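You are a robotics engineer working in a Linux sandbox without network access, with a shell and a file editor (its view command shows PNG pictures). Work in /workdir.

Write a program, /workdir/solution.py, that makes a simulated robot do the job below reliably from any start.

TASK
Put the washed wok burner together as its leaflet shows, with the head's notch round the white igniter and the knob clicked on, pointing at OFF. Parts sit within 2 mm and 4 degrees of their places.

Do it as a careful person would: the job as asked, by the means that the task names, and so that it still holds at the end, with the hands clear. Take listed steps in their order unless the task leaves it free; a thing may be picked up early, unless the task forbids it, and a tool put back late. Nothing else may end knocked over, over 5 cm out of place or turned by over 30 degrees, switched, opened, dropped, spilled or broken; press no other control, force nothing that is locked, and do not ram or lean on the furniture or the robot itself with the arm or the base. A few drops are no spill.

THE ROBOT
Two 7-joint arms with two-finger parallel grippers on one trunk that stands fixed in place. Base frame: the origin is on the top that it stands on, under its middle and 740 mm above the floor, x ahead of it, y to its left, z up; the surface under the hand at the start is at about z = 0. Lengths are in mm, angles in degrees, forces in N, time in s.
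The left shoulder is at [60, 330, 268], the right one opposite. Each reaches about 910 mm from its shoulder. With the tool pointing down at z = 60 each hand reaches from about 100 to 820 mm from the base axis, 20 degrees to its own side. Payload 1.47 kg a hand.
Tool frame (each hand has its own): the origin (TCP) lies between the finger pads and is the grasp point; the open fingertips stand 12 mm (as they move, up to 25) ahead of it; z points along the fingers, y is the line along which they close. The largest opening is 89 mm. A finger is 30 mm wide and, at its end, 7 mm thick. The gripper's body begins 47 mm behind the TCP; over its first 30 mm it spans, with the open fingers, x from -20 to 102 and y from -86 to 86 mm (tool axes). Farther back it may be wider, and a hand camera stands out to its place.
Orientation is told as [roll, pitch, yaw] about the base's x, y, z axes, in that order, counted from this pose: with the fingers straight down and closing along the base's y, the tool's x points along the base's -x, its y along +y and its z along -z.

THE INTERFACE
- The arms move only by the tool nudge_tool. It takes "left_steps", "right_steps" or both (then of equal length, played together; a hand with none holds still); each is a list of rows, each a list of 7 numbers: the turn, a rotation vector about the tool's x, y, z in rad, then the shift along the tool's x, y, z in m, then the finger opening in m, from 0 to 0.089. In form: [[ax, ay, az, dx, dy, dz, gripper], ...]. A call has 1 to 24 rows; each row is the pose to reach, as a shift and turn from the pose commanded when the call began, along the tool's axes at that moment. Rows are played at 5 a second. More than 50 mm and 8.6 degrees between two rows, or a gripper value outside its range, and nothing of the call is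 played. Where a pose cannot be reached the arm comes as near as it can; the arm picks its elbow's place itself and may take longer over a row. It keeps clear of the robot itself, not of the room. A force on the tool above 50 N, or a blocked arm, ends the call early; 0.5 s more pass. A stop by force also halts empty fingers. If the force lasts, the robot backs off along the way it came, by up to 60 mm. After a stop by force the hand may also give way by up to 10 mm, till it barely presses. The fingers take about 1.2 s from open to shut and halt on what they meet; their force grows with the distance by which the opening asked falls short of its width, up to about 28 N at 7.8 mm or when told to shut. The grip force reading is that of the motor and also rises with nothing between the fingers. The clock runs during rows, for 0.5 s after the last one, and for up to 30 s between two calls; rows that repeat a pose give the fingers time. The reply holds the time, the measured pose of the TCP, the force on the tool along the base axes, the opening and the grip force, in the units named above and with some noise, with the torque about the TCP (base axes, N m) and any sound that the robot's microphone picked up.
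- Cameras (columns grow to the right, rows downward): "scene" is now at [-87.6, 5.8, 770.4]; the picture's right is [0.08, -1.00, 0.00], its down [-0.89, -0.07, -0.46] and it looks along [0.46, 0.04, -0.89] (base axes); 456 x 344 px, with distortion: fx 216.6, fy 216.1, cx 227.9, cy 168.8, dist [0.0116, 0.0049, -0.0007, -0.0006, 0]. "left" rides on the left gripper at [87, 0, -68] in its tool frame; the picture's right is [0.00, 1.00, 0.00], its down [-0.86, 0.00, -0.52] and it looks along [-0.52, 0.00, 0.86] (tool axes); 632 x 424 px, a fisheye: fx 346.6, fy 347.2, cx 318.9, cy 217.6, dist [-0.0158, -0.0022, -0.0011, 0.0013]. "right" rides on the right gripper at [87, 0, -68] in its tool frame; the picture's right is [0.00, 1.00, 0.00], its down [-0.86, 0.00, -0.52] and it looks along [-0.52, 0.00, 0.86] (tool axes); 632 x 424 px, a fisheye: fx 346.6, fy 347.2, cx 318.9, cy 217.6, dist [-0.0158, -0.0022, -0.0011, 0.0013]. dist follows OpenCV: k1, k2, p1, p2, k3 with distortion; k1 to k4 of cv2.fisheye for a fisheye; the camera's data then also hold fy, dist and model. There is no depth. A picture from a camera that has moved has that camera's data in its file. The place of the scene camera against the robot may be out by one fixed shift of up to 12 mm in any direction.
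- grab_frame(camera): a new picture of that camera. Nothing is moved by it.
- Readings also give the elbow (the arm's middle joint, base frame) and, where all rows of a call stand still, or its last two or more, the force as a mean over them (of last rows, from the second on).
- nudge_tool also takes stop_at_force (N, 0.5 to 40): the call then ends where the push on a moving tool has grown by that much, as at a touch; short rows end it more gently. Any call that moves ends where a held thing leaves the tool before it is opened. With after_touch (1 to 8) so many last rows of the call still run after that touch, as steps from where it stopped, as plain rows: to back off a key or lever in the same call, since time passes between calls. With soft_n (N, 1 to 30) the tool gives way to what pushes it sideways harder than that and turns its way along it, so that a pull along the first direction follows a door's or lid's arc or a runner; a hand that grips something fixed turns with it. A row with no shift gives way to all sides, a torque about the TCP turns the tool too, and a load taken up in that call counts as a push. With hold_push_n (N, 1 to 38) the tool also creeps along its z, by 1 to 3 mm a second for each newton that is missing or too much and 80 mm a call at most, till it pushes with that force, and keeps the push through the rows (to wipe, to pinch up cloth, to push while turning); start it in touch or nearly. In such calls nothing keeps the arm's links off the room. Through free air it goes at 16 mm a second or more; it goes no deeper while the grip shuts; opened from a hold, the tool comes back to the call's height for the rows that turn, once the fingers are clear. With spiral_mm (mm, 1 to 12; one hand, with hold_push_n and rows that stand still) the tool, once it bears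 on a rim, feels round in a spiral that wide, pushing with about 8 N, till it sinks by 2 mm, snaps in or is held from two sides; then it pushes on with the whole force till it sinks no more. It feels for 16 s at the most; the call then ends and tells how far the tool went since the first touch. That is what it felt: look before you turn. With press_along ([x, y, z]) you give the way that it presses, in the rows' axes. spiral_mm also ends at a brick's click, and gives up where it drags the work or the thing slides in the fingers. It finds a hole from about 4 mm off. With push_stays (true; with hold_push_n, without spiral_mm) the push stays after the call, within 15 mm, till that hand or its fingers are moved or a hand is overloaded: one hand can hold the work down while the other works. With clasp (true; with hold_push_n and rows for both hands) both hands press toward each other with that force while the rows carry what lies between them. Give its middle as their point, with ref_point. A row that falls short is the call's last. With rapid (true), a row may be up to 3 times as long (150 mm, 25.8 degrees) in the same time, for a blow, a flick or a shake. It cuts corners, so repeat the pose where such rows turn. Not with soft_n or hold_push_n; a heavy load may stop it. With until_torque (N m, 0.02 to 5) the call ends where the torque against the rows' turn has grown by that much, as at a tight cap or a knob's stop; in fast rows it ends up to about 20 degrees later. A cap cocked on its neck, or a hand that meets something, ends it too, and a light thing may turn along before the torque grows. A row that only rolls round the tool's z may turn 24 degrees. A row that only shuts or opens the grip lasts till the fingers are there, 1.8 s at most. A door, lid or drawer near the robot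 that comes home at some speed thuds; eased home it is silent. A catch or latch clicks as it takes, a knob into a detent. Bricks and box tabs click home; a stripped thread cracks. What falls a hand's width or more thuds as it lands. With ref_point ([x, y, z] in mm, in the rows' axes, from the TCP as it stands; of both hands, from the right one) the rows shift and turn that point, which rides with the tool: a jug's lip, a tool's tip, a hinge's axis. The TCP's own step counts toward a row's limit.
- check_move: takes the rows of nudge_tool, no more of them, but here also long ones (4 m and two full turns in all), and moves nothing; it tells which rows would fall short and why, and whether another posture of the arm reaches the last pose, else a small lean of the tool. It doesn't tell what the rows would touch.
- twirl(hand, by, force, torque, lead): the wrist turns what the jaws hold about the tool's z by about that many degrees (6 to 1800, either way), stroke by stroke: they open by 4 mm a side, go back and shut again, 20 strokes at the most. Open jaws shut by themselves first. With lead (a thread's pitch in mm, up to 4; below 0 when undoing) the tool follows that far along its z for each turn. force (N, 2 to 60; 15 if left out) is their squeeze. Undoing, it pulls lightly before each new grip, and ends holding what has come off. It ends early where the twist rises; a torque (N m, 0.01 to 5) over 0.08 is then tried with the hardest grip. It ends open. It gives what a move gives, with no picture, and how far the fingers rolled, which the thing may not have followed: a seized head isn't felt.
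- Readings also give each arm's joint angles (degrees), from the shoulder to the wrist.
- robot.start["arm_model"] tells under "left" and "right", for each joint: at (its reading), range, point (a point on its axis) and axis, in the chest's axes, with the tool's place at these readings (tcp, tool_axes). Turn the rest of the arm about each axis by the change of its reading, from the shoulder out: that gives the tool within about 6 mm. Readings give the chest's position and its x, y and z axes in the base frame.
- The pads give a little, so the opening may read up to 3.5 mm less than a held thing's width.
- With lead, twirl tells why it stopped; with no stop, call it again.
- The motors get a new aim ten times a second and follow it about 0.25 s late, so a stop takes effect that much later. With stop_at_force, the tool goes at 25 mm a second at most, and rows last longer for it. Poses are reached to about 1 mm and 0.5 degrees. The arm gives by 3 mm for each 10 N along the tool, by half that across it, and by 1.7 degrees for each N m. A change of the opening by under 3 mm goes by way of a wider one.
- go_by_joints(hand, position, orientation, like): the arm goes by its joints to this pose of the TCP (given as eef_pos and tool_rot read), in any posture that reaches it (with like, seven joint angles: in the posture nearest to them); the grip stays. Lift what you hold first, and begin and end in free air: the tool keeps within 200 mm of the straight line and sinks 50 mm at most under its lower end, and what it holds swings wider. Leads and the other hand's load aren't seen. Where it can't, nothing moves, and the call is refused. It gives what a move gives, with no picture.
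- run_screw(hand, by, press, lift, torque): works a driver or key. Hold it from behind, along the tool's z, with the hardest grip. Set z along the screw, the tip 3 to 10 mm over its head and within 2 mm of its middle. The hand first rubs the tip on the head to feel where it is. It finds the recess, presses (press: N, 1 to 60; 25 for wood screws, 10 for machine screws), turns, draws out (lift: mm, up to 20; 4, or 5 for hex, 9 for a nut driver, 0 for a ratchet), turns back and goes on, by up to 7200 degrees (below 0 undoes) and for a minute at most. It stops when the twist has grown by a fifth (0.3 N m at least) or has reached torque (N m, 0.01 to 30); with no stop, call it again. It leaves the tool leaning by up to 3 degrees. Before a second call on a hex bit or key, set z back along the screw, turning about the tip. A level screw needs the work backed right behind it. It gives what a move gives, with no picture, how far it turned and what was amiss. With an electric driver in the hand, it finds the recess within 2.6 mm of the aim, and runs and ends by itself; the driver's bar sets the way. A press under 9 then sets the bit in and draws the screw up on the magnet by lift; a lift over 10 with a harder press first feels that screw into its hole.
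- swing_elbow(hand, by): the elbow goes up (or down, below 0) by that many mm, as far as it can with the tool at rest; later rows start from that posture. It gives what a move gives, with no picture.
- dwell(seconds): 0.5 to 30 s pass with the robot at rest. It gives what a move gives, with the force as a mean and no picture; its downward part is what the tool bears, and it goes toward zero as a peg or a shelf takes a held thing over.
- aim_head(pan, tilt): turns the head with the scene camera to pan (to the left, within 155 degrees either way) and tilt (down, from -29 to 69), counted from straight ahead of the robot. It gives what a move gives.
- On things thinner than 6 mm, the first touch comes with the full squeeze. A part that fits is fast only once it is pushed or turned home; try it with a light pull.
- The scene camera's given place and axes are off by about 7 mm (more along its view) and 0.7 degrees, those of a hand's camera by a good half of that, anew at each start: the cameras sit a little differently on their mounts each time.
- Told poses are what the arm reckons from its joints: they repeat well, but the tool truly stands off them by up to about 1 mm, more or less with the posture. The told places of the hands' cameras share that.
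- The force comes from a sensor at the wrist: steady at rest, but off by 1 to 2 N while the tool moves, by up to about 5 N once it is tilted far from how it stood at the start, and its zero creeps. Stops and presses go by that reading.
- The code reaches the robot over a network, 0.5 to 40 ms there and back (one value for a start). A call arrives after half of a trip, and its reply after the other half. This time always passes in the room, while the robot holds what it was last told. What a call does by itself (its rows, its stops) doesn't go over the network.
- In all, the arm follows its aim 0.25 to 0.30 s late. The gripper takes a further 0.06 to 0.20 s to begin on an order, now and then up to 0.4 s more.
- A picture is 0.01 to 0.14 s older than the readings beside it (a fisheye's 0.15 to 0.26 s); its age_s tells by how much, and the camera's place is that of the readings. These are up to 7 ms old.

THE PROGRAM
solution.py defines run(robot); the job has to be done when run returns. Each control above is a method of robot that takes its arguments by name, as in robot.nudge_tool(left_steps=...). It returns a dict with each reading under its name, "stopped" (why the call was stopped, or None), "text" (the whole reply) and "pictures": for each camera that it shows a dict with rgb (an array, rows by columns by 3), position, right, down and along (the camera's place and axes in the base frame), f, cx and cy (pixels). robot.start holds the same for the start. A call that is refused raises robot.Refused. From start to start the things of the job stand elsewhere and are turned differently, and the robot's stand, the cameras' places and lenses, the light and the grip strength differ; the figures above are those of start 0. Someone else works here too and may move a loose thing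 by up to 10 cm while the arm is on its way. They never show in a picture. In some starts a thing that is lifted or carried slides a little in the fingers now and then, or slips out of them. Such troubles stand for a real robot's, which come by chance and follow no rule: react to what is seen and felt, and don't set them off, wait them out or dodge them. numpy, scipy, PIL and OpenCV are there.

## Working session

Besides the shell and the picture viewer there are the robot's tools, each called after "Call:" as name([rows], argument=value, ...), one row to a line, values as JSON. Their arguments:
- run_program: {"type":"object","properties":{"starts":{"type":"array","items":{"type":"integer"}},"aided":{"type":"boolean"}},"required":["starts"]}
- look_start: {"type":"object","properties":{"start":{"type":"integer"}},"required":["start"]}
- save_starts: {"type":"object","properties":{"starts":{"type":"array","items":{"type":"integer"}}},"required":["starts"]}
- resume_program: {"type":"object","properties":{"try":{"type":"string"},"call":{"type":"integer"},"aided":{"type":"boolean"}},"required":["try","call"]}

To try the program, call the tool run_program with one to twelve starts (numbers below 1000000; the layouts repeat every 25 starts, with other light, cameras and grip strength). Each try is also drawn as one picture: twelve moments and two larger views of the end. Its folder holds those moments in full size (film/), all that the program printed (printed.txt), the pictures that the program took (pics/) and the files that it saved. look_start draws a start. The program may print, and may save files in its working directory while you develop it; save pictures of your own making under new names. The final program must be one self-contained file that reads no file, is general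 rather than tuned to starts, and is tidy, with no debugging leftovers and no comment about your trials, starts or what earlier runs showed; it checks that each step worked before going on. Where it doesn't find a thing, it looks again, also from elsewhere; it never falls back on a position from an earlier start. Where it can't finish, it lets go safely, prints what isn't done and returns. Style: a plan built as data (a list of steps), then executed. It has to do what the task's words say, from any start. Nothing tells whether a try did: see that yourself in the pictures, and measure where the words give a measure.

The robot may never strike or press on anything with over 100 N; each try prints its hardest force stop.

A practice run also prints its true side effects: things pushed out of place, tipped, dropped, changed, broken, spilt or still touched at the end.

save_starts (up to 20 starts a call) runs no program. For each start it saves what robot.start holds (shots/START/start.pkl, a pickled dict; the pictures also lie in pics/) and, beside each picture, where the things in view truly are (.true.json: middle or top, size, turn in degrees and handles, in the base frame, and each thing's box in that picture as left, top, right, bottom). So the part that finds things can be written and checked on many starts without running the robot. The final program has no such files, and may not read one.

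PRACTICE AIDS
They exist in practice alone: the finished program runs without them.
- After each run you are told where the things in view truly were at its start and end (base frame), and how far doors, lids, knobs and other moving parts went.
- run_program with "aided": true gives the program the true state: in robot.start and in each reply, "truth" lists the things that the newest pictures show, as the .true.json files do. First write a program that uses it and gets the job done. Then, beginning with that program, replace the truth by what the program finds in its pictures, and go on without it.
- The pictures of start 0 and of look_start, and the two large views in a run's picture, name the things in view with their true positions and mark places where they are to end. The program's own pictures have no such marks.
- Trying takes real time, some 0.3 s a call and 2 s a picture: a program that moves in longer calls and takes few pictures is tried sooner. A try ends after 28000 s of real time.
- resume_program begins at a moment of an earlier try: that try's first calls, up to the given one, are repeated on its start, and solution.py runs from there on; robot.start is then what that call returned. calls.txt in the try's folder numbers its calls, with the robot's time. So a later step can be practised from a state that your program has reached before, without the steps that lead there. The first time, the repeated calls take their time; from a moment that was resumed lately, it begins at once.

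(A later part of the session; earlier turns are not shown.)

```bash
cd /workdir && cat dev/job.py
```

```text
from finding import *
# ---------------------------------------------------------------- the job

FINGER_ROOM = 1.7       # the least gap between a finger and anything but the part that it holds
SEAT_ROOM = 1.2         # the same on the burner, which is seen more exactly
MOST_DROP = 6.0         # how far above its seat a part may be let go
TOUCH = 4.0             # the force that counts as a touch
RELEASE = 6.0           # how far the fingers open to let go
LEAST_SHARE = 0.35      # of a part's edges that a picture has to bear out
ASIDES = (0, -0.5, 0.5, -1, 1, -2, 2, -3, 3, -4.5, 4.5, 6)
FLOOR = Shape([Solid(150, -10, 0)])


def wedge(foot, middle):
    """The space of the leaflet, which leans back behind the burner."""
    return Thing(Shape([Solid([(0, 0), (200, 0), (200, 270), (95, 270)], -300, 300, HIDDEN, turn(0, 90))]), shift(foot, middle))


class Job:
    """What is known of the burner and its parts, and the steps that put it together."""

    def __init__(self, robot):
        self.rig = Rig(robot)
        self.room, self.hands = self.rig.room, self.rig.hands
        self.stands = [Thing(Shape([Solid(65, 0, 12), Solid(48, 0, 270)]), shift(*hand.chain.shoulder[:2]))
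                       for hand in self.hands.values()] + [Thing(Shape([Solid(55, 0, 60), Solid(30, 0, 700)]), shift(10))]
        self.body = None        # the body's frame
        self.fitted = {}        # part: its frame in the body's
        self.loose = {}         # part: where it was last seen
        self.views = []         # pictures of the table from before anything was moved

    # ------------------------------------------------------------ the scene

    def assembly(self, body=None):
        body = self.body if body is None else body
        return [Thing(BODY.shape, body)] + [Thing(part.shape, body @ frame) for part, frame in self.fitted.items()]

    def scenery(self, without=None):
        return (self.stands + [self.room.tall['leaflet']] + self.assembly()
                + [thing for part, thing in self.loose.items() if part is not without])

    def update_room(self):
        drums = [Solid(40, 0, 31)] + [Solid(p.radius, 0, frame[2, 3] + p.height, frame=shift(*frame[:2, 3]))
                                      for p, frame in self.fitted.items()]
        self.room.tall['burner'] = Thing(Shape(drums), self.body)
        self.ceiling = self.body[2, 3] + max(drum.high for drum in drums) + 18

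    def use(self, hand):
        hand.other.park()
        return hand

    def vantage(self, target, yaw, slant, reach, hands, leeway):
        """The hand and the posture that come nearest to a wished view with little strain."""
        wishes = []
        for (rank, hand), aside, extra, steeper in product(enumerate(hands), ASIDES, (0, 25, 55, 90), (0, 0.5, 1)):
            side = (hand.bearing(target) if yaw is None else yaw) + aside * leeway
            tool = camera_at(target, side, slant * (1 - steeper), reach + extra)
            wishes.append((2 * rank + hand.stretch(tool) + aside ** 2 + (extra / 30) ** 2 + 16 * steeper, hand, tool))
        best = np.inf, hands[0], None
        for cost, hand, tool in sorted(wishes, key=lambda entry: entry[0]):
            if cost < best[0]:
                joints, strain = hand.best_posture(tool, OPEN)
                best = min(best, (cost + strain, hand, joints), key=lambda entry: entry[0])
        return best[1:]

    def look_at(self, target, yaw, slant, reach, favourite=None, only=False, leeway=30.0):
        """Looks at a place from about this side and this far, with a hand that can; yaw None leaves the side free."""
        own = favourite or min(self.hands.values(), key=lambda hand: hand.stretch(shift(*target)) + hand.parked / 2)
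        for _ in range(3):
            hand, joints = self.vantage(target, yaw, slant, reach, [own] if only else [own, own.other], leeway)
            with suppress(Trouble):
                self.use(hand).travel(joints)
                return hand.look()
        raise Trouble('no hand gets a view of the place')

    # ------------------------------------------------------------ getting to know the place

    def find_body(self):
        """Finds the body roughly, and with it what the arms have to keep clear of at first."""
        view = View(self.rig.robot.start['pictures']['scene'])
        for pan in (0, 25, -25, None):
            found = spot(view, BODY, PLATE_HEIGHT, [])
            if found:
                break
            if pan is None:
                raise Trouble('the burner is not in sight')
            self.rig.call('aim_head', pan=pan, tilt=60)
            view = View(self.rig.robot.grab_frame(camera='scene')['pictures']['scene'])
        self.body = found[0][1]
        edge = bare_table_ends([view], [], np.arange(200, 700, 4.0), np.arange(400, 1000, 4.0), 1, 0.12)
        self.room.left_wall = max(self.room.left_wall, edge - 35)
        self.room.tall['leaflet'] = wedge(self.body[0, 3] + 120, self.body[1, 3])
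        self.update_room()

    def place_body(self, hand, aside=0):
        """Finds the body anew from high above where it was; gives the view."""
        middle = self.body[:3, 3]
        view = self.look_at(middle, hand.bearing(middle) + aside, 10, 330, hand, True)
        spots = [frame for _, frame in spot(view, BODY, PLATE_HEIGHT, [], middle, 120)[:1]]
        found = locate_body(view, [self.body] + spots, 36)
        LOG('rough body', hand.side, found[:3, 3], yaw_of(found))  #dev
        self.body = levelled(found, PLATE_HEIGHT)
        self.update_room()
        return view

    def calibrate_camera(self, side):
        """Finds the body exactly, and how a hand's camera really sits, from views all round."""
        hand = self.hands[side]
        for aside in (0, 30, -30):
            view, middle = self.place_body(hand, aside), self.body[:3, 3]
            views = [self.look_at(middle, hand.bearing(middle) + aside / 2 + yaw, slant, 210, hand, True, 15)
                     for yaw, slant in ((45, 15), (135, 35), (-45, 35), (-135, 15))]
            mount, body, share = calibrate(views, self.body)
            LOG('calibrated', side, share, TW(mount), 'body', body[:3, 3], yaw_of(body), tilt_of(body))  #dev
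            if share > 0.5:
                view.frame, hand.mount, self.body = view.told @ mount, mount, body
                self.views += [view] + views
                return self.update_room()
        raise Trouble(f'the {side} camera does not make out the burner')

    def measure_room(self):
        scenery, middle = self.assembly(), self.body[1, 3]
        edge = bare_table_ends(self.views, scenery, np.arange(200, 700, 4.0), np.arange(400, 1000, 4.0), 1, 0.25)
        foot = bare_table_ends(self.views, scenery, np.arange(self.body[0, 3] + 100, 740, 3.0),
                               np.arange(middle - 120, middle + 120, 4.0), 0, 0.7)
        self.room.left_wall = max(self.room.left_wall, edge + 5)
        self.room.tall['leaflet'] = wedge(foot - 3, middle)
        LOG('room', self.room.left_wall, foot)  #dev

    def survey_views(self):
        """Vantage points that between them show the whole table: target, yaw and slant."""
        y = self.body[1, 3]
        return [entry for side in (-1, 1) for entry in (
            ((330, y + side * 250, 0), 180, 0), ((370, y + side * 450, 0), side * 90, 15))]

    def survey(self):
        """Looks over the table and notes where the parts lie."""
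        views = [self.look_at(target, yaw, slant, 420) for target, yaw, slant in self.survey_views()]
        self.views += views
        self.measure_room()
        found = [(*entry, fitting.part) for fitting in FITTINGS for entry in self.candidates(views, fitting.part)]
        for merit, thing, part in sorted(found, key=lambda entry: -entry[0]):
            LOG('  survey', part.name, round(merit, 2), ERR(part, thing))  #dev
            if merit > 0.2 and part not in self.loose and not self.taken(part, thing.frame):
                self.loose[part] = thing

    # ------------------------------------------------------------ finding a part

    def taken(self, part, frame):
        """Whether a place is that of another part of much the same colour, which could be mistaken for this one."""
        return any(other is not part and (other.stuff == BRASS) == (part.stuff == BRASS)
                   and np.hypot(*(thing.frame - frame)[:2, 3]) < 20 for other, thing in self.loose.items())

    def lies(self, part, frame):
        """The heights on which a part may lie at a place, and how it may lean."""
        x, y, _ = apply(inverse(self.body), frame[:3, 3])
        if max(abs(x + 25) - 128, abs(y) - 108) > 0:
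            return (0.0, BOARD_HEIGHT), part.tilts
        tops = {0.0} | {round(f[2, 3] + p.height) for p, f in self.fitted.items() if np.hypot(x, y) < p.radius + part.foot}
        if np.hypot(*(SEATS[part][:2, 3] - (x, y))) < 15:
            tops.add(SEATS[part][2, 3])
        return self.body[2, 3] + np.array(sorted(tops)), (8, 16)

    def candidates(self, views, part, bases=(BOARD_HEIGHT / 2,)):
        """Places in some pictures that look like a part, each with its merit, which is less far from the burner."""
        scenery, tried, found = self.scenery(part), [], []
        spots = [(likeness * ramp(distance(frame, self.body), 950, 650), frame, view)
                 for view in views for base in bases for likeness, frame in spot(view, part, base, scenery)]
        spots.sort(key=lambda entry: -entry[0])
        for likeness, frame, view in spots:
            fresh = all(distance(frame, other) > 20 for other in tried) and not self.taken(part, frame)
            if fresh and len(tried) < 3 and likeness > 0.55 * max([0.4] + [merit for merit, _ in found]):
                tried.append(frame)
                thing, share = examine([view], part, frame, scenery, *self.lies(part, frame))
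                found.append((likeness * share, thing))
                if likeness * share > 0.55:
                    break
        return found

    def search(self, part, near):
        """Looks for a part, first round a place and then all over the table."""
        stops = [] if near is None else [((*near[:2], 20), None, 15, 330)]
        stops += [(target, yaw + aside, slant + more, 420 - 3 * more)
                  for aside, more in ((0, 0), (60, 15)) for target, yaw, slant in self.survey_views()]
        stops += [((x, self.body[1, 3] + y, 0), 180, 20, 380) for x, y in ((330, 0), (150, 0), (150, -450), (150, 450))]
        for target, yaw, slant, reach in stops:
            try:
                view = self.look_at(target, yaw, slant, reach)
            except Trouble:
                continue
            found = self.candidates([view], part, (BOARD_HEIGHT / 2, PLATE_HEIGHT + 12))
            for merit, thing in sorted(found, key=lambda entry: -entry[0]):
                LOG('  search', part.name, round(merit, 2), ERR(part, thing))  #dev
                self.loose[part] = thing
                view = self.study(part) if merit > 0.2 else None
                if view:
                    return view
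        self.loose.pop(part, None)
        raise Lost(f'the {part.name} is not to be found')

    def close_view(self, part, frame, yaw, favourite=None):
        return self.look_at(frame[:3, 3] + UP * part.level, yaw, 32, 170 + part.radius / 2, favourite)

    def study(self, part, yaw=None, favourite=None):
        """Takes a close look at where a part should be; gives the view if it is there."""
        with suppress(Trouble):
            view = self.close_view(part, self.loose[part].frame, yaw, favourite)
            return view if self.recognise(part, [view]) else None

    def recognise(self, part, views):
        """Finds a part's pose from close views, the first of which is the newest."""
        known, scenery = self.loose[part], self.scenery(part)
        thing, share = examine(views, part, known.frame, scenery, *self.lies(part, known.frame))
        if share < 0.55:
            spots = spot(views[0], part, known.frame[2, 3], scenery, known.frame[:3, 3], 110)
            for _, frame in [entry for entry in spots if not self.taken(part, entry[1])][:2]:
                other = examine(views, part, frame, scenery, *self.lies(part, frame))
                thing, share = max((thing, share), other, key=lambda entry: entry[1])
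        LOG('  recognise', part.name, len(views), round(share, 2), ERR(part, thing))  #dev
        if share > LEAST_SHARE:
            self.loose[part] = thing
        return share > LEAST_SHARE

    # ------------------------------------------------------------ planning a hold

    def leeway(self, things, tool, widths, room=FINGER_ROOM, most=4):
        """How far the tool has to stay above a pose for the fingers to be clear; None if that is too far."""
        return next((up for up in np.arange(0, most + 0.1, 0.5) if hand_gap(things, shift(z=up) @ tool, widths) > room), None)

    def seating(self, fitting, hand, grip, width):
        """The best way to seat a part that is held so: cost, turn about its axis, and height to let go at."""
        options, things = [(np.inf, None, None)], self.assembly() + [self.room.tall['leaflet']]
        for angle in range(0, 360, fitting.part.period or 15):
            tool = self.body @ fitting.seat @ turn(2, angle) @ grip
            options.append((hand.best_posture(tool, width, True)[1], angle, tool))
        best = options[0]
        for strain, angle, tool in sorted(options, key=lambda entry: entry[0]):
            if strain >= best[0]:
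                return best
            drop = self.leeway(things, tool, (width, width + RELEASE), SEAT_ROOM, MOST_DROP)
            if drop is not None:
                high = shift(z=self.ceiling - (self.body @ fitting.seat)[2, 3]) @ tool
                cramped = max(0, 5 - hand_gap(things, shift(z=drop) @ tool, (width + RELEASE,))) / 2
                cost = strain + drop + cramped + hand.best_posture(high, width)[1]
                best = min(best, (cost, angle, drop), key=lambda entry: entry[0])

    def hover(self, tool):
        """The pose above a hold from which the open hand looks at the part."""
        return tool @ shift(z=-(max(CLUTTER_HEIGHT + 28, tool[2, 3] + 35) - tool[2, 3] + 22) / -tool[2, 2])

    def choose(self, fitting, shunned, only=None):
        """The hand, the hold and the tool pose that take a part with the least strain and with room for the fingers.

        The costs are added in stages, each time for the option that is cheapest so far.
        """
        part, frame = fitting.part, self.loose[fitting.part].frame
        things, options, seatings = self.scenery(part), [], {}
        floor = [Thing(FLOOR, frame)] * bool(tilt_of(frame) < 1.5 and frame[2, 3] < 2 * BOARD_HEIGHT)
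        for hand, hold in only or product(self.hands.values(), fitting.holds):
            tool = frame @ hold.frame
            avoided = sum(8 / (1 + (np.linalg.norm(tool[:3] - other[:3], axis=0) @ (1.5, 1.5, 0, 0.04)) ** 2) for other in shunned)
            avoided += 0.3 * np.linalg.norm(tool[:3, 0] - hand.last_choice[:3, 0])
            options.append((hold.cost + avoided + hand.stretch(tool), 0, len(options), hand, hold, 0))
        heapq.heapify(options)
        while options:
            cost, stage, number, hand, hold, up = heapq.heappop(options)
            tool, widths = frame @ shift(z=up) @ hold.frame, (hold.width, hold.width + hold.slack)
            if stage == 0:
                cost += hand.best_posture(tool, widths[1], True)[1]
            elif stage == 1:
                cost += hand.best_posture(self.hover(tool), OPEN)[1]
            elif stage == 2:
                key = hand, (inverse(hold.grip)[:3, 0 if part.period else 2:].round(1) + 0.0).tobytes()
                if key not in seatings:
                    seatings[key] = self.seating(fitting, hand, hold.grip, hold.width)[0]
                cost += seatings[key]
            elif stage == 3:
                up = self.leeway(things + floor, tool, widths)
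                room = min(hand_gap(things, tool @ shift(z=-back), widths[1:]) for back in (12, 30, 60))
                cost += np.inf if up is None or room < FINGER_ROOM else 2 * up + max(0, 10 - room) / 2
            else:
                LOG('  choose', hand.side, 'cost %.1f hold cost %.1f up %.1f' % (cost, hold.cost, up), 'yaw %.0f tilt %.0f' % (yaw_of(tool @ pose(TOOL_DOWN)), tilt_of(tool)))  #dev
                hand.last_choice = tool
                return hand, hold, tool
            if np.isfinite(cost):
                heapq.heappush(options, (cost, stage + 1, number, hand, hold, up))
        raise Trouble('no hand can take it as it lies')

    # ------------------------------------------------------------ picking up

    def approach(self, fitting, shunned):
        """Brings an open hand over a part whose pose two close views agree on; gives the hand, hold and tool pose."""
        part = fitting.part
        for _ in range(4):
            known = self.loose.get(part)
            view = known and self.study(part, *self.side_view(fitting, shunned))
            view = view or self.search(part, known.frame[:3, 3] if known else None)
            for _ in range(3):
                hand, hold, planned = self.choose(fitting, shunned)
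                self.use(hand).travel(hand.best_posture(self.hover(planned), OPEN)[0])
                newest = hand.look()
                if not self.recognise(part, [newest, view]):
                    self.recognise(part, [newest])
                    break
                near = [(hand, other) for other in fitting.holds if other.width == hold.width
                        and alike(planned, self.loose[part].frame @ other.frame, 15, 12)]
                with suppress(Trouble):
                    if near:
                        return self.choose(fitting, shunned, near)
        raise Trouble('it does not stay put')

    def side_view(self, fitting, shunned):
        """The side to study a part from, across the way in which a hand is likely to come, and that hand."""
        try:
            hand, _, tool = self.choose(fitting, shunned)
        except Trouble:
            return None, None
        yaw = yaw_of(tool @ pose(TOOL_DOWN))
        return yaw + np.copysign(80, wrap(hand.bearing(tool[:3, 3]) - yaw)), hand

    def pick(self, fitting, shunned):
        """Takes a part and lifts it; gives the hand that has it."""
        part = fitting.part
        hand, hold, tool = self.approach(fitting, shunned)
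        shunned.append(tool)
        hand.order = hold.width + hold.slack
        hand.move(tool @ shift(z=-part.height - 12), step=10)
        hand.grip(hand.order)
        hand.move(tool, step=4, stop_at_force=TOUCH)
        LOG('  down', TW(inverse(tool) @ hand.tool))  #dev
        if not alike(hand.tool, tool, np.clip(part.height - hold.height - 4, 3, 7), 4):
            raise Trouble('the fingers met something beside it')
        hand.grip(0)
        LOG('  gripped', hand.width, hold.width)  #dev
        if abs(hand.width - hold.width) > 3:
            raise Trouble('the fingers missed it')
        hand.take(part, inverse(hand.tool) @ self.loose.pop(part).frame @ hold.frame @ inverse(hold.grip))
        hand.origin = None
        hand.move(hand.aim @ shift(z=-10), step=5)
        hand.rise(self.ceiling)
        hand.origin = hand.joints
        self.watch_load(hand, hand.look(), self.scenery())
        return hand

    def watch_load(self, hand, view, scenery):
        """Checks that a hand still has its part, and finds how that sits in the fingers."""
        hand.check_load()
        thing, share = follow([view], hand.part, Thing(hand.part.shape, hand.tool @ hand.held), scenery, hand.pinch)
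        LOG('  held', round(share, 2), 'change', TW(inverse(hand.tool @ hand.held) @ thing.frame), ERR(hand.part, thing))  #dev
        if share > 0.25:
            hand.take(hand.part, inverse(hand.tool) @ thing.frame)
        return share

    # ------------------------------------------------------------ putting on

    def watch_burner(self, view, scenery):
        """The body's frame as a view shows it; also notes how the parts on it have shifted."""
        things, spread = self.assembly(), doubt((1.5, 1.5, 0.7), (0.15, 0.15, 0.4))
        if fit([view], [(things, spread)], scenery, COARSE[1:])[1][things[0]][0] < 0.2:
            raise Moved('the burner is not where it stood')
        things[0].shape = FIXTURES
        shares = fit([view], [(things, spread / 2)], scenery)[1]
        body = things[0].frame
        if self.fitted:
            fit([view], [([thing], part.doubt((0.5, 0.5, 0.01), 0.01, 0.5)) for part, thing in zip(self.fitted, things[1:])],
                scenery + things[:1], FINE[2:])
            self.fitted = {part: levelled(inverse(body) @ thing.frame, SEATS[part][2, 3])
                           for part, thing in zip(self.fitted, things[1:])}
        LOG('  burner', np.array([s[0] for s in shares.values()]).round(2), TW(inverse(self.body) @ body), [f[:2, 3].round(1).tolist() for f in self.fitted.values()])  #dev
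        return body

    def goal(self, fitting, pull):
        """Where a part goes in the body's frame: between its true place (pull 0) and the middle of its guide (1)."""
        host = self.fitted.get(fitting.host, np.eye(4))
        twist = wrap(yaw_of(host), 90) if fitting.host is GRATE else 0
        return shift(*pull * host[:2, 3]) @ fitting.seat @ turn(2, pull * twist)

    def misfit(self, fitting, frame):
        """How a part at this frame in the body's is out of its place: sideways, upward, by tilt and by turn."""
        off, period = inverse(fitting.seat) @ frame, fitting.part.period
        return np.array([np.hypot(*off[:2, 3]), off[2, 3], tilt_of(off), abs(wrap(yaw_of(off), period)) if period else 0])

    def sight(self, hand):
        """Looks at the held part and the burner together; gives the body's frame."""
        view = hand.look()
        self.watch_load(hand, view, self.scenery())
        return self.watch_burner(view, [Thing(hand.part.shape, hand.tool @ hand.held)])

    def put_on(self, fitting, hand):
        """Carries a part over its seat and lowers it in by eye and by touch; tells whether it went home."""
        part = fitting.part
        _, angle, drop = self.seating(fitting, hand, inverse(hand.held), hand.width)
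        if angle is None:
            raise Trouble('it cannot go on as it is held')

        def tool_at(height, pull=0.3, aside=(0, 0)):
            return body @ shift(*aside, height) @ self.goal(fitting, pull) @ turn(2, angle) @ inverse(hand.held)
        body, aside, asides = self.body, (0, 0), cycle([(0, 0), (1, 0), (-0.5, 0.9), (-0.5, -0.9)])
        hand.travel(hand.best_posture(tool_at(self.ceiling - (body @ fitting.seat)[2, 3]), hand.width)[0])
        for tries, limit in enumerate(np.linspace(0.9, 1.8, 7)):
            if tries:
                hand.move(shift(z=fitting.depth + 3) @ hand.aim, step=5)
            hand.move(tool_at(fitting.depth + 14), step=5, stop_at_force=2 * TOUCH)
            body = self.sight(hand)
            hand.move(tool_at(fitting.depth + 3, 1, aside), step=5, stop_at_force=2 * TOUCH)
            LOG('  entry', TW(inverse(hand.aim) @ hand.tool))  #dev
            drop = self.leeway(self.assembly(body), tool_at(0), (hand.width, hand.width + RELEASE), SEAT_ROOM, MOST_DROP)
            drop = MOST_DROP if drop is None else drop
            hand.move(tool_at(drop or -2), step=2, stop_at_force=TOUCH)
            LOG('  felt', self.misfit(fitting, inverse(body) @ hand.tool @ hand.held))  #dev
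            if fitting.clicks and self.click_on(hand, distance(tool_at(0), hand.tool)):
                return True
            body = self.sight(hand)
            good = self.misfit(fitting, inverse(body) @ hand.tool @ hand.held) < (limit, max(drop + 1.2, 2.6), 3, limit + 0.8)
            LOG('  lowered', 'drop', drop, 'seen', self.misfit(fitting, inverse(body) @ hand.tool @ hand.held), hand.reading('ft_force'))  #dev
            if good.all() and not fitting.clicks:
                return True
            aside = (0, 0) if good[1] else next(asides)
        return False

    def click_on(self, hand, short):
        """Feels a held part onto its pin and presses it home; tells whether it then withstands a light pull."""
        if short > 3 or self.rig.reply.get('heard') != 'snap':
            hand.press(12, spiral_mm=4)
        fast = hand.move(shift(z=4) @ hand.aim, step=0.4, stop_at_force=2)
        LOG('  click', short, bool(fast), hand.reading('ft_force'))  #dev
        return bool(fast) and self.rig.reply.get('heard') != 'pop'

    def let_go(self, hand):
        """Opens the fingers a little, draws back and notes where a part was left."""
        if hand.part:
            frame = hand.tool @ hand.held
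            fall = max(0, frame[2, 3] - max(self.lies(hand.part, frame)[0]))
            self.loose[hand.part] = Thing(hand.part.shape, shift(z=-fall) @ frame)
        hand.take(None)
        if hand.order == 0:
            hand.grip(hand.width + RELEASE)
        if hand.tool[2, 3] < self.ceiling + 20:
            hand.move(hand.aim @ shift(z=-20), step=5)
        hand.rise(max(CLUTTER_HEIGHT + 18, self.ceiling * (distance(hand.tool, self.body) < 260)))
        if hand.order < OPEN:
            hand.grip(OPEN)

    def check(self, fitting, limit, hand=None):
        """Tells whether a part that was let go sits in its place, seen first from the hand above it, then from other sides."""
        part, views, goal = fitting.part, [], self.body @ fitting.seat
        facing = yaw_of(hand.tool @ pose(TOOL_DOWN)) if hand else 180
        self.loose[part] = thing = Thing(part.shape, levelled(self.loose[part].frame, goal[2, 3]))
        for aside in (0, 110, -110):
            views.append(self.close_view(part, goal, facing + aside) if aside or not hand else hand.look())
            body = self.watch_burner(views[-1], [thing])
            views[-1].frame = self.body @ inverse(body) @ views[-1].frame
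            found, share = follow(views, part, thing, self.scenery(part), thing.frame)
            out = self.misfit(fitting, inverse(self.body) @ found.frame)
            LOG('  check', len(views), round(share, 2), out, ERR(part, found))  #dev
            if share > LEAST_SHARE and (abs(out) < (limit, 1.8, 3, 2.8)).all() and (aside or part is not HEAD):
                self.fitted[part] = levelled(inverse(self.body) @ found.frame, fitting.seat[2, 3])
                del self.loose[part]
                self.update_room()
                return True
        self.loose[part] = found if share > LEAST_SHARE else thing
        return False

    def set_down(self, hand):
        """After a mishap: takes back whatever the hand still holds, lowers it till it rests, and clears the hand."""
        with suppress(Trouble):
            if hand.part and hand.has_load() and hand.origin is not None:
                hand.rise(self.ceiling)
                hand.travel(hand.origin)
        with suppress(Trouble):
            if hand.part and hand.has_load():
                hand.move(shift(z=-(hand.tool @ hand.held)[2, 3]) @ hand.aim, step=10, stop_at_force=TOUCH)
        self.let_go(hand)

    def fit_part(self, fitting):
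        """Picks a part up, puts it on and checks it, as often as it takes."""
        part, shunned, limit = fitting.part, [], 2.0 if fitting.clicks else 1.5
        for _ in range(12):
            try:
                LOG('==', part.name, self.rig.calls, self.rig.reply['time_s'])  #dev
                hand = self.pick(fitting, shunned)
                home = self.put_on(fitting, hand)
                self.let_go(hand)
                if (home or not fitting.clicks) and self.check(fitting, limit, hand):
                    return
                limit = min(limit + 0.2, 2.0)
            except Lost:
                raise
            except Trouble as trouble:
                print(f'Trying again with the {part.name}, as {trouble}.')
                LOG('TROUBLE', trouble)  #dev
                self.clear_hands()
                if isinstance(trouble, Moved):
                    self.place_body(hand)
                near = part in self.loose and distance(self.loose[part].frame, self.body @ fitting.seat) < 8
                if near and not fitting.clicks and self.check(fitting, min(limit + 0.2, 2.0)):
                    return
        raise Trouble(f'the {part.name} does not go on')

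    def clear_hands(self):
        for hand in self.hands.values():
            if not hand.parked:
                self.set_down(hand)

    def withdraw(self):
        for hand in self.hands.values():
            hand.park()


PLAN = [('find the burner', Job.find_body),
        ('calibrate the left camera', Job.calibrate_camera, 'left'),
        ('calibrate the right camera', Job.calibrate_camera, 'right'),
        ('find the parts', Job.survey),
        *[(f'put on the {fitting.part.name}', Job.fit_part, fitting) for fitting in FITTINGS],
        ('take the hands away', Job.withdraw)]


def run(robot):
    job = Job(robot)
    DEV(job)  #dev
    for number, (title, action, *arguments) in enumerate(PLAN):
        try:
            action(job, *arguments)
            LOG('done:', title)  #dev
        except (Trouble, robot.Refused) as trouble:
            print(f'Stopped, as {trouble}. Not done:', '; '.join(step[0] for step in PLAN[number:]))
            with suppress(Trouble, robot.Refused):
                job.clear_hands()
                job.withdraw()
            return
```

```bash
cd /workdir && cat dev/kin.py dev/solids.py dev/vision.py
```

```text
import heapq
from contextlib import suppress
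from itertools import cycle, product

import cv2
import numpy as np
from scipy import ndimage
from scipy.optimize import least_squares
from scipy.spatial.transform import Rotation

# ---------------------------------------------------------------- poses

UP = np.array([0.0, 0.0, 1.0])
TOOL_DOWN = np.diag([-1.0, 1.0, -1.0])


def pose(rot=np.eye(3), pos=(0, 0, 0)):
    out = np.eye(4)
    out[:3, :3], out[:3, 3] = rot, pos
    return out


def shift(x=0.0, y=0.0, z=0.0):
    return pose(pos=(x, y, z))


def spin(axis, degrees):
    """Rotation matrices about one axis (0, 1, 2 for x, y, z), for any array of angles."""
    angle = np.radians(degrees)
    i, j = (axis + 1) % 3, (axis + 2) % 3
    out = np.zeros(np.shape(angle) + (3, 3))
    out[..., axis, axis] = 1
    out[..., i, i] = out[..., j, j] = np.cos(angle)
    out[..., j, i], out[..., i, j] = np.sin(angle), -np.sin(angle)
    return out


def turn(axis, degrees):
    return pose(spin(axis, degrees))


def inverse(frame):
    return np.linalg.inv(frame)


def apply(frame, points):
    return np.asarray(points, float) @ frame[:3, :3].T + frame[:3, 3]


def from_twist(twist):
    return pose(Rotation.from_rotvec(twist[3:]).as_matrix(), twist[:3])


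def to_twist(frame):
    return np.r_[frame[:3, 3], Rotation.from_matrix(frame[:3, :3]).as_rotvec()]


def unit(vectors):
    return vectors / (np.linalg.norm(vectors, axis=-1, keepdims=True) + 1e-12)


def wrap(degrees, period=360.0):
    return (degrees + period / 2) % period - period / 2


def yaw_of(frame):
    return np.degrees(np.arctan2(frame[1, 0] - frame[0, 1], frame[0, 0] + frame[1, 1]))


def tilt_of(frame):
    return np.degrees(np.arccos(np.clip(abs(frame[2, 2]), 0, 1)))


def levelled(frame, height):
    return pose(spin(2, yaw_of(frame)), (*frame[:2, 3], height))


def distance(a, b):
    return np.linalg.norm(a[:3, 3] - b[:3, 3])


# ---------------------------------------------------------------- the arm's geometry

JOINT_AXES = (2, 1, 2, 1, 2, 1, 2)
LINKS = np.array([[0, 0, 0], [0, 0, 0], [52.5, 0, 293], [-77.5, 0, 342.5],
                  [0, 0, 0], [-76, 0, 97], [0, 0, 149.8]])
FLANGE_TO_TOOL = np.diag([-1.0, -1.0, 1.0])
JOINT_SIGNS = {'left': np.array([-1, 1, -1, 1, -1, 1, -1]), 'right': np.ones(7)}
# Balls that enclose the links: link, x, y, z, radius.
LINK_BALLS = np.array(
    [[1, 0, y, z, 52] for y in (-40, 40) for z in (0, 70)] + [[2, 0, 0, z, 50] for z in (140, 210)]
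    + [[3, x, y, z, 50] for y in (-45, 45) for x, z in ((0, 0), (-55, 30))]
    + [[3, -77.5, 0, z, 45] for z in (70, 120, 170, 220)]
    + [[4, 0, y, z, r] for y in (-42, 42) for z, r in ((0, 44), (-60, 30))]
    + [[5, -76, 0, z, 44] for z in (0, 45, 90)] + [[5, -35, 0, 0, 42]], float)


class Chain:
    """Forward and inverse kinematics of one arm."""

    def __init__(self, side, start):
        model = start['arm_model'][side]
        self.shoulder = np.add(model['point'][0], start['chest position'])
        self.low, self.high = np.array(model['range'], float).T
        self.signs = JOINT_SIGNS[side]

    def frames(self, joints):
        joints = np.atleast_2d(joints) * self.signs
        rot, pos, out = np.eye(3), np.tile(self.shoulder, (len(joints), 1)), []
        for i, axis in enumerate(JOINT_AXES):
            rot = rot @ spin(axis, joints[:, i])
            out.append((rot, pos))
            pos = pos + rot @ LINKS[i]
        return out + [(rot @ FLANGE_TO_TOOL, pos)]

    def tool(self, joints):
        rot, pos = self.frames(joints)[-1]
        return pose(rot[0], pos[0])

    def balls(self, frames):
        return np.stack([frames[int(b[0])][0] @ b[1:4] + frames[int(b[0])][1] for b in LINK_BALLS], 1)

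    def margin(self, joints):
        return np.minimum(joints - self.low, self.high - joints).min(-1)

    def postures(self, tool, step=5.0):
        """All postures that reach a tool pose, with the last joint swept in steps."""
        q7 = np.arange(self.low[6], self.high[6], step)
        r6 = tool[:3, :3] @ FLANGE_TO_TOOL @ spin(2, -q7)
        wrist = tool[:3, 3] - self.shoulder - r6 @ (LINKS[5] + LINKS[6])
        upper, fore = np.linalg.norm(LINKS[2:4], axis=1)
        bend = ((wrist ** 2).sum(1) - upper ** 2 - fore ** 2) / (2 * upper * fore)
        straight = np.degrees(np.arccos(unit(LINKS[2]) @ unit(LINKS[3])))
        q4 = straight + np.degrees(np.arccos(np.clip(bend, -1, 1)))
        v = spin(1, -q4) @ LINKS[2] + LINKS[3]
        u = np.einsum('nji,nj->ni', r6, wrist)
        sine = -u[:, 1] / v[:, 0]
        solvable = (abs(bend) < 0.985) & (abs(sine) < 1)
        first = np.degrees(np.arcsin(np.clip(sine, -1, 1)))
        out = []
        for q5 in (first, 180 - first):
            q6 = np.degrees(np.arctan2(v[:, 0] * np.cos(np.radians(q5)), v[:, 2]) - np.arctan2(u[:, 0], u[:, 2]))
            r3 = r6 @ spin(1, -q6) @ spin(2, -q5) @ spin(1, -q4)
            for s in (1, -1):
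                q1 = np.degrees(np.arctan2(s * r3[:, 1, 2], s * r3[:, 0, 2]))
                q2 = s * np.degrees(np.arccos(np.clip(r3[:, 2, 2], -1, 1)))
                q3 = np.degrees(np.arctan2(s * r3[:, 2, 1], -s * r3[:, 2, 0]))
                out.append(np.stack([q1, q2, q3, q4, wrap(q5), wrap(q6), q7], 1)[solvable] * self.signs)
        out = np.concatenate(out)
        return out[self.margin(out) > 2]
from kin import *
# ---------------------------------------------------------------- solids

TABLE, STEEL, IRON, BRASS, RED, WHITE, PLASTIC, HIDDEN = range(8)


class Solid:
    """An upright prism (outline: convex corners, anticlockwise) or drum (outline: a radius), less cuts right through it."""

    def __init__(self, outline, low, high, stuff=HIDDEN, frame=np.eye(4), cuts=()):
        self.low, self.high, self.stuff, self.frame, self.cuts = low, high, stuff, frame, cuts
        self.back = inverse(frame)
        self.radius, self.corners = (outline, None) if np.isscalar(outline) else (None, np.array(outline, float))
        self.normals, self.offsets = np.array([UP, -UP]), np.array([high, -low], float)
        if self.corners is not None:
            sides = np.roll(self.corners, -1, 0) - self.corners
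            normals = unit(np.c_[sides[:, 1], -sides[:, 0], np.zeros(len(sides))])
            self.normals = np.r_[self.normals, normals]
            self.offsets = np.r_[self.offsets, (normals[:, :2] * self.corners).sum(1)]

    def gap(self, points, first_face=0):
        """Distance of points from the solid, below zero inside."""
        p = apply(self.back, points)
        parts = p @ self.normals[first_face:].T - self.offsets[first_face:]
        if self.radius is not None:
            parts = np.concatenate([parts, np.hypot(p[..., :1], p[..., 1:2]) - self.radius], -1)
        out = np.minimum(parts.max(-1), 0) + np.linalg.norm(np.maximum(parts, 0), axis=-1)
        for cut in self.cuts:
            out = np.maximum(out, -cut.gap(p, 2))
        return out

    def span(self, origin, rays):
        """Where rays enter and leave the uncut solid, and whether they enter by its top."""
        o, d = apply(self.back, origin), rays @ self.frame[:3, :3]
        slope = d @ self.normals.T + 1e-12
        t = (self.offsets - self.normals @ o) / slope
        entries = np.where(slope < 0, t, -np.inf)
        near, far = entries.max(1), np.where(slope > 0, t, np.inf).min(1)
        top = (self.normals @ self.frame[2, :3])[entries.argmax(1)] > 0.5
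        if self.radius is not None:
            a, b = (d[:, :2] ** 2).sum(1) + 1e-12, d[:, :2] @ o[:2]
            square = b * b - a * (o[:2] @ o[:2] - self.radius ** 2)
            root = np.sqrt(np.maximum(square, 0))
            top &= near > (-b - root) / a
            near, far = np.maximum(near, (-b - root) / a), np.minimum(far, (-b + root) / a)
            far[square <= 0] = -np.inf
        return near, far, top

    def cast(self, origin, rays):
        near, far, top = self.span(origin, rays)
        cuts = [cut.span(apply(self.back, origin), rays @ self.frame[:3, :3]) for cut in self.cuts]
        for enter, leave, _ in cuts + cuts[:-1]:
            inside = (near >= enter - 1e-6) & (near < leave)
            near, top = np.where(inside, leave, near), top & ~inside
        return np.where((near < far - 1e-3) & (near > 0), near, np.inf), top

    def edges(self, spacing):
        """Points along all edges, and the edges' directions there."""
        if self.radius is not None:
            count = max(16, int(2 * np.pi * self.radius / spacing))
            rot = spin(2, np.arange(count) * 360 / count)
            found = [(rot[:, :, 0] * self.radius + UP * z, rot[:, :, 1]) for z in (self.low, self.high)]
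        else:
            rings = [np.c_[self.corners, np.full(len(self.corners), z)] for z in (self.low, self.high)]
            ends = [pair for ring in rings for pair in zip(ring, np.roll(ring, -1, 0))] + list(zip(*rings))
            found = [line(a, b, spacing) for a, b in ends]
        found += [cut.edges(spacing) for cut in self.cuts]
        points, directions = (np.concatenate(column) for column in zip(*found))
        return apply(self.frame, points), directions @ self.frame[:3, :3].T

    def contours(self, origin, spacing):
        """The lines where a drum's side turns away from the eye."""
        o = apply(self.back, origin)
        if self.radius is None or np.hypot(*o[:2]) <= self.radius:
            return []
        half = np.degrees(np.arccos(self.radius / np.hypot(*o[:2])))
        feet = spin(2, [half, -half]) @ unit(o * (1, 1, 0)) * self.radius
        return [line(*apply(self.frame, [p + UP * self.low, p + UP * self.high]), spacing) for p in feet]


def line(a, b, spacing):
    count = max(1, int(np.linalg.norm(b - a) / spacing + 0.3))
    return a + np.outer((np.arange(count) + 0.5) / count, b - a), np.tile(unit(b - a), (count, 1))


def box(x0, x1, y0, y1, z0, z1, stuff=HIDDEN, frame=np.eye(4), cuts=()):
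    return Solid([(x0, y0), (x1, y0), (x1, y1), (x0, y1)], z0, z1, stuff, frame, cuts)


def tube(inner, outer, low, high, stuff, cuts=()):
    return Solid(outer, low, high, stuff, cuts=[Solid(inner, low, high)] + [Solid(c, low, high) for c in cuts])


class Shape:
    """A rigid set of solids, with the edges that a camera can see on it."""

    def __init__(self, solids, spacing=2.0):
        self.solids, self.spacing = solids, spacing
        self.size = max(np.linalg.norm(solid.edges(20.0)[0], axis=1).max() for solid in solids) + 12
        shown = [s.edges(spacing) for s in solids if s.stuff != HIDDEN]
        self.points = self.directions = np.zeros((0, 3))
        if shown:
            points, directions = (np.concatenate(column) for column in zip(*shown))
            self.real = self.creased(points, directions)
            self.points, self.directions = points[self.real], directions[self.real]

    def creased(self, points, directions):
        """Which edge points are no mere seam between two flush solids of one stuff."""
        u = unit(np.cross(directions, (0.1, 0.2, 1.0)))
        v = np.cross(directions, u)
        angles = np.radians(np.arange(7, 360, 22.5))[:, None, None]
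        ring = points + 0.25 * (np.cos(angles) * u + np.sin(angles) * v)
        stuff = np.zeros(ring.shape[:2], int)
        for solid in self.solids:
            stuff[solid.gap(ring) < 0] = solid.stuff
        filled = (stuff > 0).sum(0)
        mixed = stuff.max(0) != np.where(stuff > 0, stuff, 99).min(0)
        return (filled > 0) & (filled < 16) & ((abs(filled - 8) > 1) | mixed)

    def keep(self, chosen):
        self.points, self.directions = self.points[chosen], self.directions[chosen]

    def gap(self, points):
        return np.min([solid.gap(points) for solid in self.solids], 0)


class Thing:
    """A shape at a place."""

    def __init__(self, shape, frame):
        self.shape, self.frame = shape, frame

    def gap(self, points):
        return self.shape.gap(apply(inverse(self.frame), points))


def cast(things, origin, rays):
    """Depth, stuff and top-or-side of what each ray meets first."""
    depth, stuff, top = np.full(len(rays), np.inf), np.full(len(rays), TABLE), np.ones(len(rays), bool)
    for thing in things:
        o, d = apply(inverse(thing.frame), origin), rays @ thing.frame[:3, :3]
        close = np.flatnonzero(o @ o - np.minimum(d @ o, 0) ** 2 < thing.shape.size ** 2)
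        for solid in thing.shape.solids if len(close) else ():
            t, upper = solid.cast(o, d[close])
            nearer = t < depth[close]
            depth[close[nearer]], stuff[close[nearer]], top[close[nearer]] = t[nearer], solid.stuff, upper[nearer]
    return depth, stuff, top
from solids import *
# ---------------------------------------------------------------- pictures

# Typical colour of each stuff, on a side face and on a top face.
COLOURS = np.log(10 + np.array([
    [[140, 110, 78], [140, 110, 78]], [[100, 97, 100], [170, 170, 185]], [[24, 23, 25], [44, 43, 47]],
    [[105, 66, 10], [165, 115, 25]], [[100, 25, 26], [130, 36, 40]], [[165, 155, 150], [205, 200, 200]],
    [[24, 23, 25], [50, 50, 55]], [[25, 25, 25], [25, 25, 25]]], float))
# Log colours to brightness, blueness and greenness; brightness counts least, as the light changes it most.
TINTS = np.array([[0.12, 0.2, 0.08], [-0.5, -0.5, 1.0], [-1.0, 1.0, 0.0]]).T


def ramp(values, none, full):
    return np.clip((values - none) / (full - none), 0, 1).astype(np.float32)


class View:
    """One picture, with its camera's lens and place."""

    def __init__(self, picture, mount=np.eye(4)):
        u, _, v = np.linalg.svd(np.array([picture[k] for k in ('right', 'down', 'along')], float).T)
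        self.told = pose(u @ v, picture['position'])
        self.frame = self.told @ mount
        self.focal = np.array([picture['f'], picture.get('fy', picture['f'])])
        self.centre = np.array([picture['cx'], picture['cy']])
        self.dist = np.array(picture.get('dist', np.zeros(5)), float)
        self.fisheye = picture.get('model') == 'fisheye'
        self.rgb = cv2.GaussianBlur(np.asarray(picture['rgb'], np.float32), (0, 0), 0.6)
        self.hand = []
        self.tints = np.log(10 + self.rgb) @ TINTS.astype(np.float32)
        self.gradients = np.stack(np.gradient(cv2.GaussianBlur(self.tints, (0, 0), 1.2), axis=(1, 0)), 2)

    def project(self, points):
        x, y, z = np.moveaxis(apply(inverse(self.frame), points), -1, 0)
        k = self.dist
        if self.fisheye:
            r = np.hypot(x, y) + 1e-9
            angle = np.arctan2(r, z)
            scale = angle * np.polyval([k[3], k[2], k[1], k[0], 1], angle ** 2) / r
        else:
            z = np.maximum(z, 1e-3)
            scale = np.polyval([k[4], k[1], k[0], 1], (x * x + y * y) / z ** 2) / z
        return np.stack([x * scale, y * scale], -1) * self.focal + self.centre

    def shows(self, pixels, border=4):
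        size = np.array(self.rgb.shape[1::-1])
        return ((pixels > border) & (pixels < size - 1 - border)).all(-1)

    def colours(self, pixels):
        pixels = pixels.astype(np.float32)
        return cv2.remap(self.rgb, pixels[..., 0], pixels[..., 1], cv2.INTER_CUBIC, borderMode=cv2.BORDER_REPLICATE)

    def likeness(self, stuff):
        """How much each pixel looks like a stuff, from 0 to 1."""
        bright, blue, green = np.moveaxis(self.tints * (2.5, 1, 1), -1, 0)
        if stuff == RED:
            return ramp(green, -0.35, -0.6)
        if stuff == BRASS:
            return ramp(blue - green, -0.2, -0.5)
        if stuff == TABLE:
            return ramp(blue + 0.5 * green, -0.22, -0.34) * ramp(green, -0.55, -0.45)
        if stuff == IRON:
            return ramp(blue + 0.5 * green, -0.5, -0.15) * ramp(bright, 4.75, 4.25)
        if stuff == PLASTIC:
            return ramp(blue + 0.5 * green, -0.4, -0.1) * ramp(bright, 5.5, 4.6)
        return ramp(blue + 0.5 * green, -0.45, 0.08) * ramp(bright, 4.0, 4.4)

    def from_above(self, stuff, xs, ys, height, scenery):
        """Maps of a level plane: how much it looks like a stuff, and where it is in sight."""
        points = np.stack(np.broadcast_arrays(xs[:, None], ys, height), -1)
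        pixels = self.project(points).astype(np.float32)
        sample = points[1::3, 1::3] - self.frame[:3, 3]
        depth = cast(scenery + self.hand, self.frame[:3, 3], unit(sample).reshape(-1, 3))[0].reshape(sample.shape[:2])
        free = np.float32(depth > np.linalg.norm(sample, axis=-1))
        seen = cv2.resize(free, pixels.shape[1::-1], interpolation=cv2.INTER_NEAREST) * self.shows(pixels, 1)
        return cv2.remap(self.likeness(stuff), pixels, None, cv2.INTER_LINEAR) * seen, seen

    def slopes(self, points):
        """Change of the pixel for a shift of each point."""
        here = self.project(points)
        return np.stack([self.project(points + 0.01 * axis) - here for axis in np.eye(3)], -1) / 0.01


class Edges:
    """The edge points of a thing that show in a view, with the change of colour expected across each."""

    def __init__(self, view, thing, scenery):
        self.view, self.thing = view, thing
        shape, eye = thing.shape, view.frame[:3, 3]
        local_eye = apply(inverse(thing.frame), eye)
        lines = [c for s in shape.solids if s.stuff != HIDDEN for c in s.contours(local_eye, shape.spacing)]
        local, directions = (np.concatenate(c) for c in zip((shape.points, shape.directions), *lines))
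        index = np.flatnonzero(view.shows(view.project(apply(thing.frame, local))))
        points, along = apply(thing.frame, local[index]), directions[index] @ thing.frame[:3, :3].T
        rays, reach = unit(points - eye), np.linalg.norm(points - eye, axis=1)
        across = np.cross(rays, along)
        aside = unit(across) * 1.3 / view.focal[0]
        depth, stuff, top = (c.reshape(3, -1) for c in cast(
            scenery + view.hand, eye, np.concatenate([rays, rays - aside, rays + aside])))
        expected = COLOURS[stuff, top.astype(int)] @ TINTS
        change = expected[2] - expected[1]
        keep = ((depth[0] > reach - 0.6) & (depth[1:].min(0) < reach + 8) & (depth[1:].min(0) > reach - 8)
                & (stuff != HIDDEN).all(0) & (np.linalg.norm(across, axis=1) > 0.3) & change.any(1))
        self.index = index[keep]
        self.local, self.directions = local[self.index], directions[self.index]
        self.across = unit(across[keep]) @ thing.frame[:3, :3]
        self.change = unit(change[keep])
        self.outline = (stuff[1] != stuff[2])[keep]

    def lay(self):
        """Pixels of the points, with the edges' tangents and normals in the picture."""
        frame = self.thing.frame
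        points = apply(frame, self.local)
        slopes = self.view.slopes(points)
        tangent = unit(np.einsum('nij,nj->ni', slopes, self.directions @ frame[:3, :3].T))
        normal = tangent[:, ::-1] * (1, -1)
        normal *= np.sign(np.einsum('ni,nij,nj->n', normal, slopes, self.across @ frame[:3, :3].T))[:, None]
        return self.view.project(points), tangent, normal

    def support(self, shifts):
        """How well the picture bears the edges out after each of these shifts of the thing."""
        every = slice(None, None, 1 + len(self.local) // 250)
        points, normal = apply(self.thing.frame, self.local[every]), self.lay()[2][every]
        pixels = self.view.project(points + shifts[:, None])
        seen = self.view.shows(pixels, 1)
        column, row = np.moveaxis(np.rint(pixels).astype(int) * seen[..., None], -1, 0)
        change = np.einsum('hnac,nac->hn', self.view.gradients[row, column], normal[:, :, None] * self.change[every, None])
        weight = np.where(self.outline[every], 1, 0.4)
        return (seen * change / (abs(change) + 0.03)) @ weight / weight.sum()

    def match(self, reach):
        """Finds for each point the likeliest picture edge within reach pixels across it."""
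        view = self.view
        pixels, tangent, normal = self.lay()
        steps = np.arange(-np.ceil(reach) - 2, np.ceil(reach) + 2.1, 0.5)
        track = pixels[:, None] + steps[:, None] * normal[:, None]
        profile = np.mean([view.colours(track + k * tangent[:, None]) for k in (-1.2, 0, 1.2)], 0)
        rise = np.linalg.norm(profile[:, 4:-2] - profile[:, 2:-4], axis=2)
        tints = np.log(10 + np.maximum(profile, 0)) @ TINTS
        fitting = np.einsum('nsc,nc->ns', tints[:, 7:-1] - tints[:, 1:-7], self.change)
        before, peak, after = rise[:, :-2], rise[:, 1:-1], rise[:, 2:]
        strength = np.clip(fitting, 0, None) * ((peak >= before) & (peak > after) & (peak > 2.5))
        strength = strength / (strength + 0.15) * peak / (peak + 8)
        best = (strength * np.exp(-(steps[4:-4] / reach) ** 2)).argmax(1)
        pick = (np.arange(len(best)), best)
        nudge = (before[pick] - after[pick]) / np.minimum(before[pick] - 2 * peak[pick] + after[pick], -1e-6)
        self.normal = normal
        self.found = pixels + (steps[4:-4][best] + 0.25 * np.clip(nudge, -1, 1))[:, None] * normal
        self.strength = strength[pick] * view.shows(self.found, 2)
        self.brighter = np.sign((profile[:, 7:-1] - profile[:, 1:-7]).sum(2)[pick])

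    def misses(self):
        pixels = self.view.project(apply(self.thing.frame, self.local))
        return ((self.found - pixels) * self.normal).sum(1)

    def rows(self, frame):
        """Change of each point's place across its edge for a twist about a frame's own axes."""
        points = apply(self.thing.frame, self.local)
        push = np.einsum('ni,nij->nj', self.normal, self.view.slopes(points)) @ frame[:3, :3]
        return np.c_[push, np.cross(apply(inverse(frame), points), push)]

    def tally(self):
        """The weight of the points that the picture bears out, and of all points."""
        weight = np.where(self.outline, 1, 0.3)
        return np.array([weight @ ((self.strength > 0.08) * np.exp(-(self.misses() / 1.2) ** 2)), weight.sum()])


def doubt(mm, degrees):
    """How far a pose may be out: shifts along its three axes, then turns about them."""
    return np.r_[np.broadcast_to(mm, 3), np.radians(np.broadcast_to(degrees, 3))]


WIDE, COARSE, FINE = (18, 14, 11, 9, 7, 5, 4, 3, 2, 1.5, 1.5), (9, 7, 5, 4, 3, 2, 1.5, 1.5), (4, 3, 2, 1.5, 1.5)
SURE, SHAKE = doubt(1e-3, 1e-3), doubt(0.4, 0.1)


def fit(views, groups, scenery=(), reaches=FINE, mount=SURE):
    """Moves things till their edges lie on those of the pictures.

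    Each group is a list of things that move as one, with its doubt. Several views may each be out by a slight shake,
    and all by one error of the mount. Gives that error, and for each thing the share of it borne out in each view.
    """
    sigma = np.concatenate([d for _, d in groups] + [SHAKE if len(views) > 1 else SURE] * len(views) + [mount])
    state = np.zeros((len(sigma) // 6, 6))
    everything = [thing for things, _ in groups for thing in things]
    firsts = {thing: thing.frame for thing in everything}
    cameras = [view.frame for view in views]
    for count, reach in enumerate(reaches):
        if count % 3 == 0:
            found = [(g, v, Edges(view, thing, everything + list(scenery)))
                     for g, (things, _) in enumerate(groups) for thing in things for v, view in enumerate(views)]
            found = [entry for entry in found if len(entry[2].local)]
        normal, right = np.diag(sigma ** -2.0), -state.ravel() / sigma ** 2
        for g, v, edges in found:
            edges.match(reach)
            misses = edges.misses()
            weight = edges.strength * np.where(edges.outline, 1, 0.1 if reach > 3 else 0.5)
            weight = weight / (1 + (misses / (0.35 * reach)) ** 2) ** 2 / (0.5 * reach) ** 2
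            rows = np.zeros((len(misses),) + state.shape)
            rows[:, g] = edges.rows(groups[g][0][0].frame)
            rows[:, len(groups) + v] = rows[:, -1] = -edges.rows(edges.view.frame)
            rows = rows.reshape(len(misses), -1)
            normal, right = normal + rows.T @ (rows * weight[:, None]), right + rows.T @ (weight * misses)
        state += np.linalg.solve(normal, right).reshape(state.shape)
        for (things, _), twist in zip(groups, state):
            motion = firsts[things[0]] @ from_twist(twist) @ inverse(firsts[things[0]])
            for thing in things:
                thing.frame = motion @ firsts[thing]
        for view, camera, twist in zip(views, cameras, state[len(groups):]):
            view.frame = camera @ from_twist(state[-1] + twist)
    shares = {thing: np.zeros(len(views)) for thing in everything}
    for _, v, edges in found:
        borne, total = edges.tally()
        shares[edges.thing][v] = borne / (total + 10)
    for view, camera in zip(views, cameras):
        view.frame = camera
    return from_twist(state[-1]), shares
```

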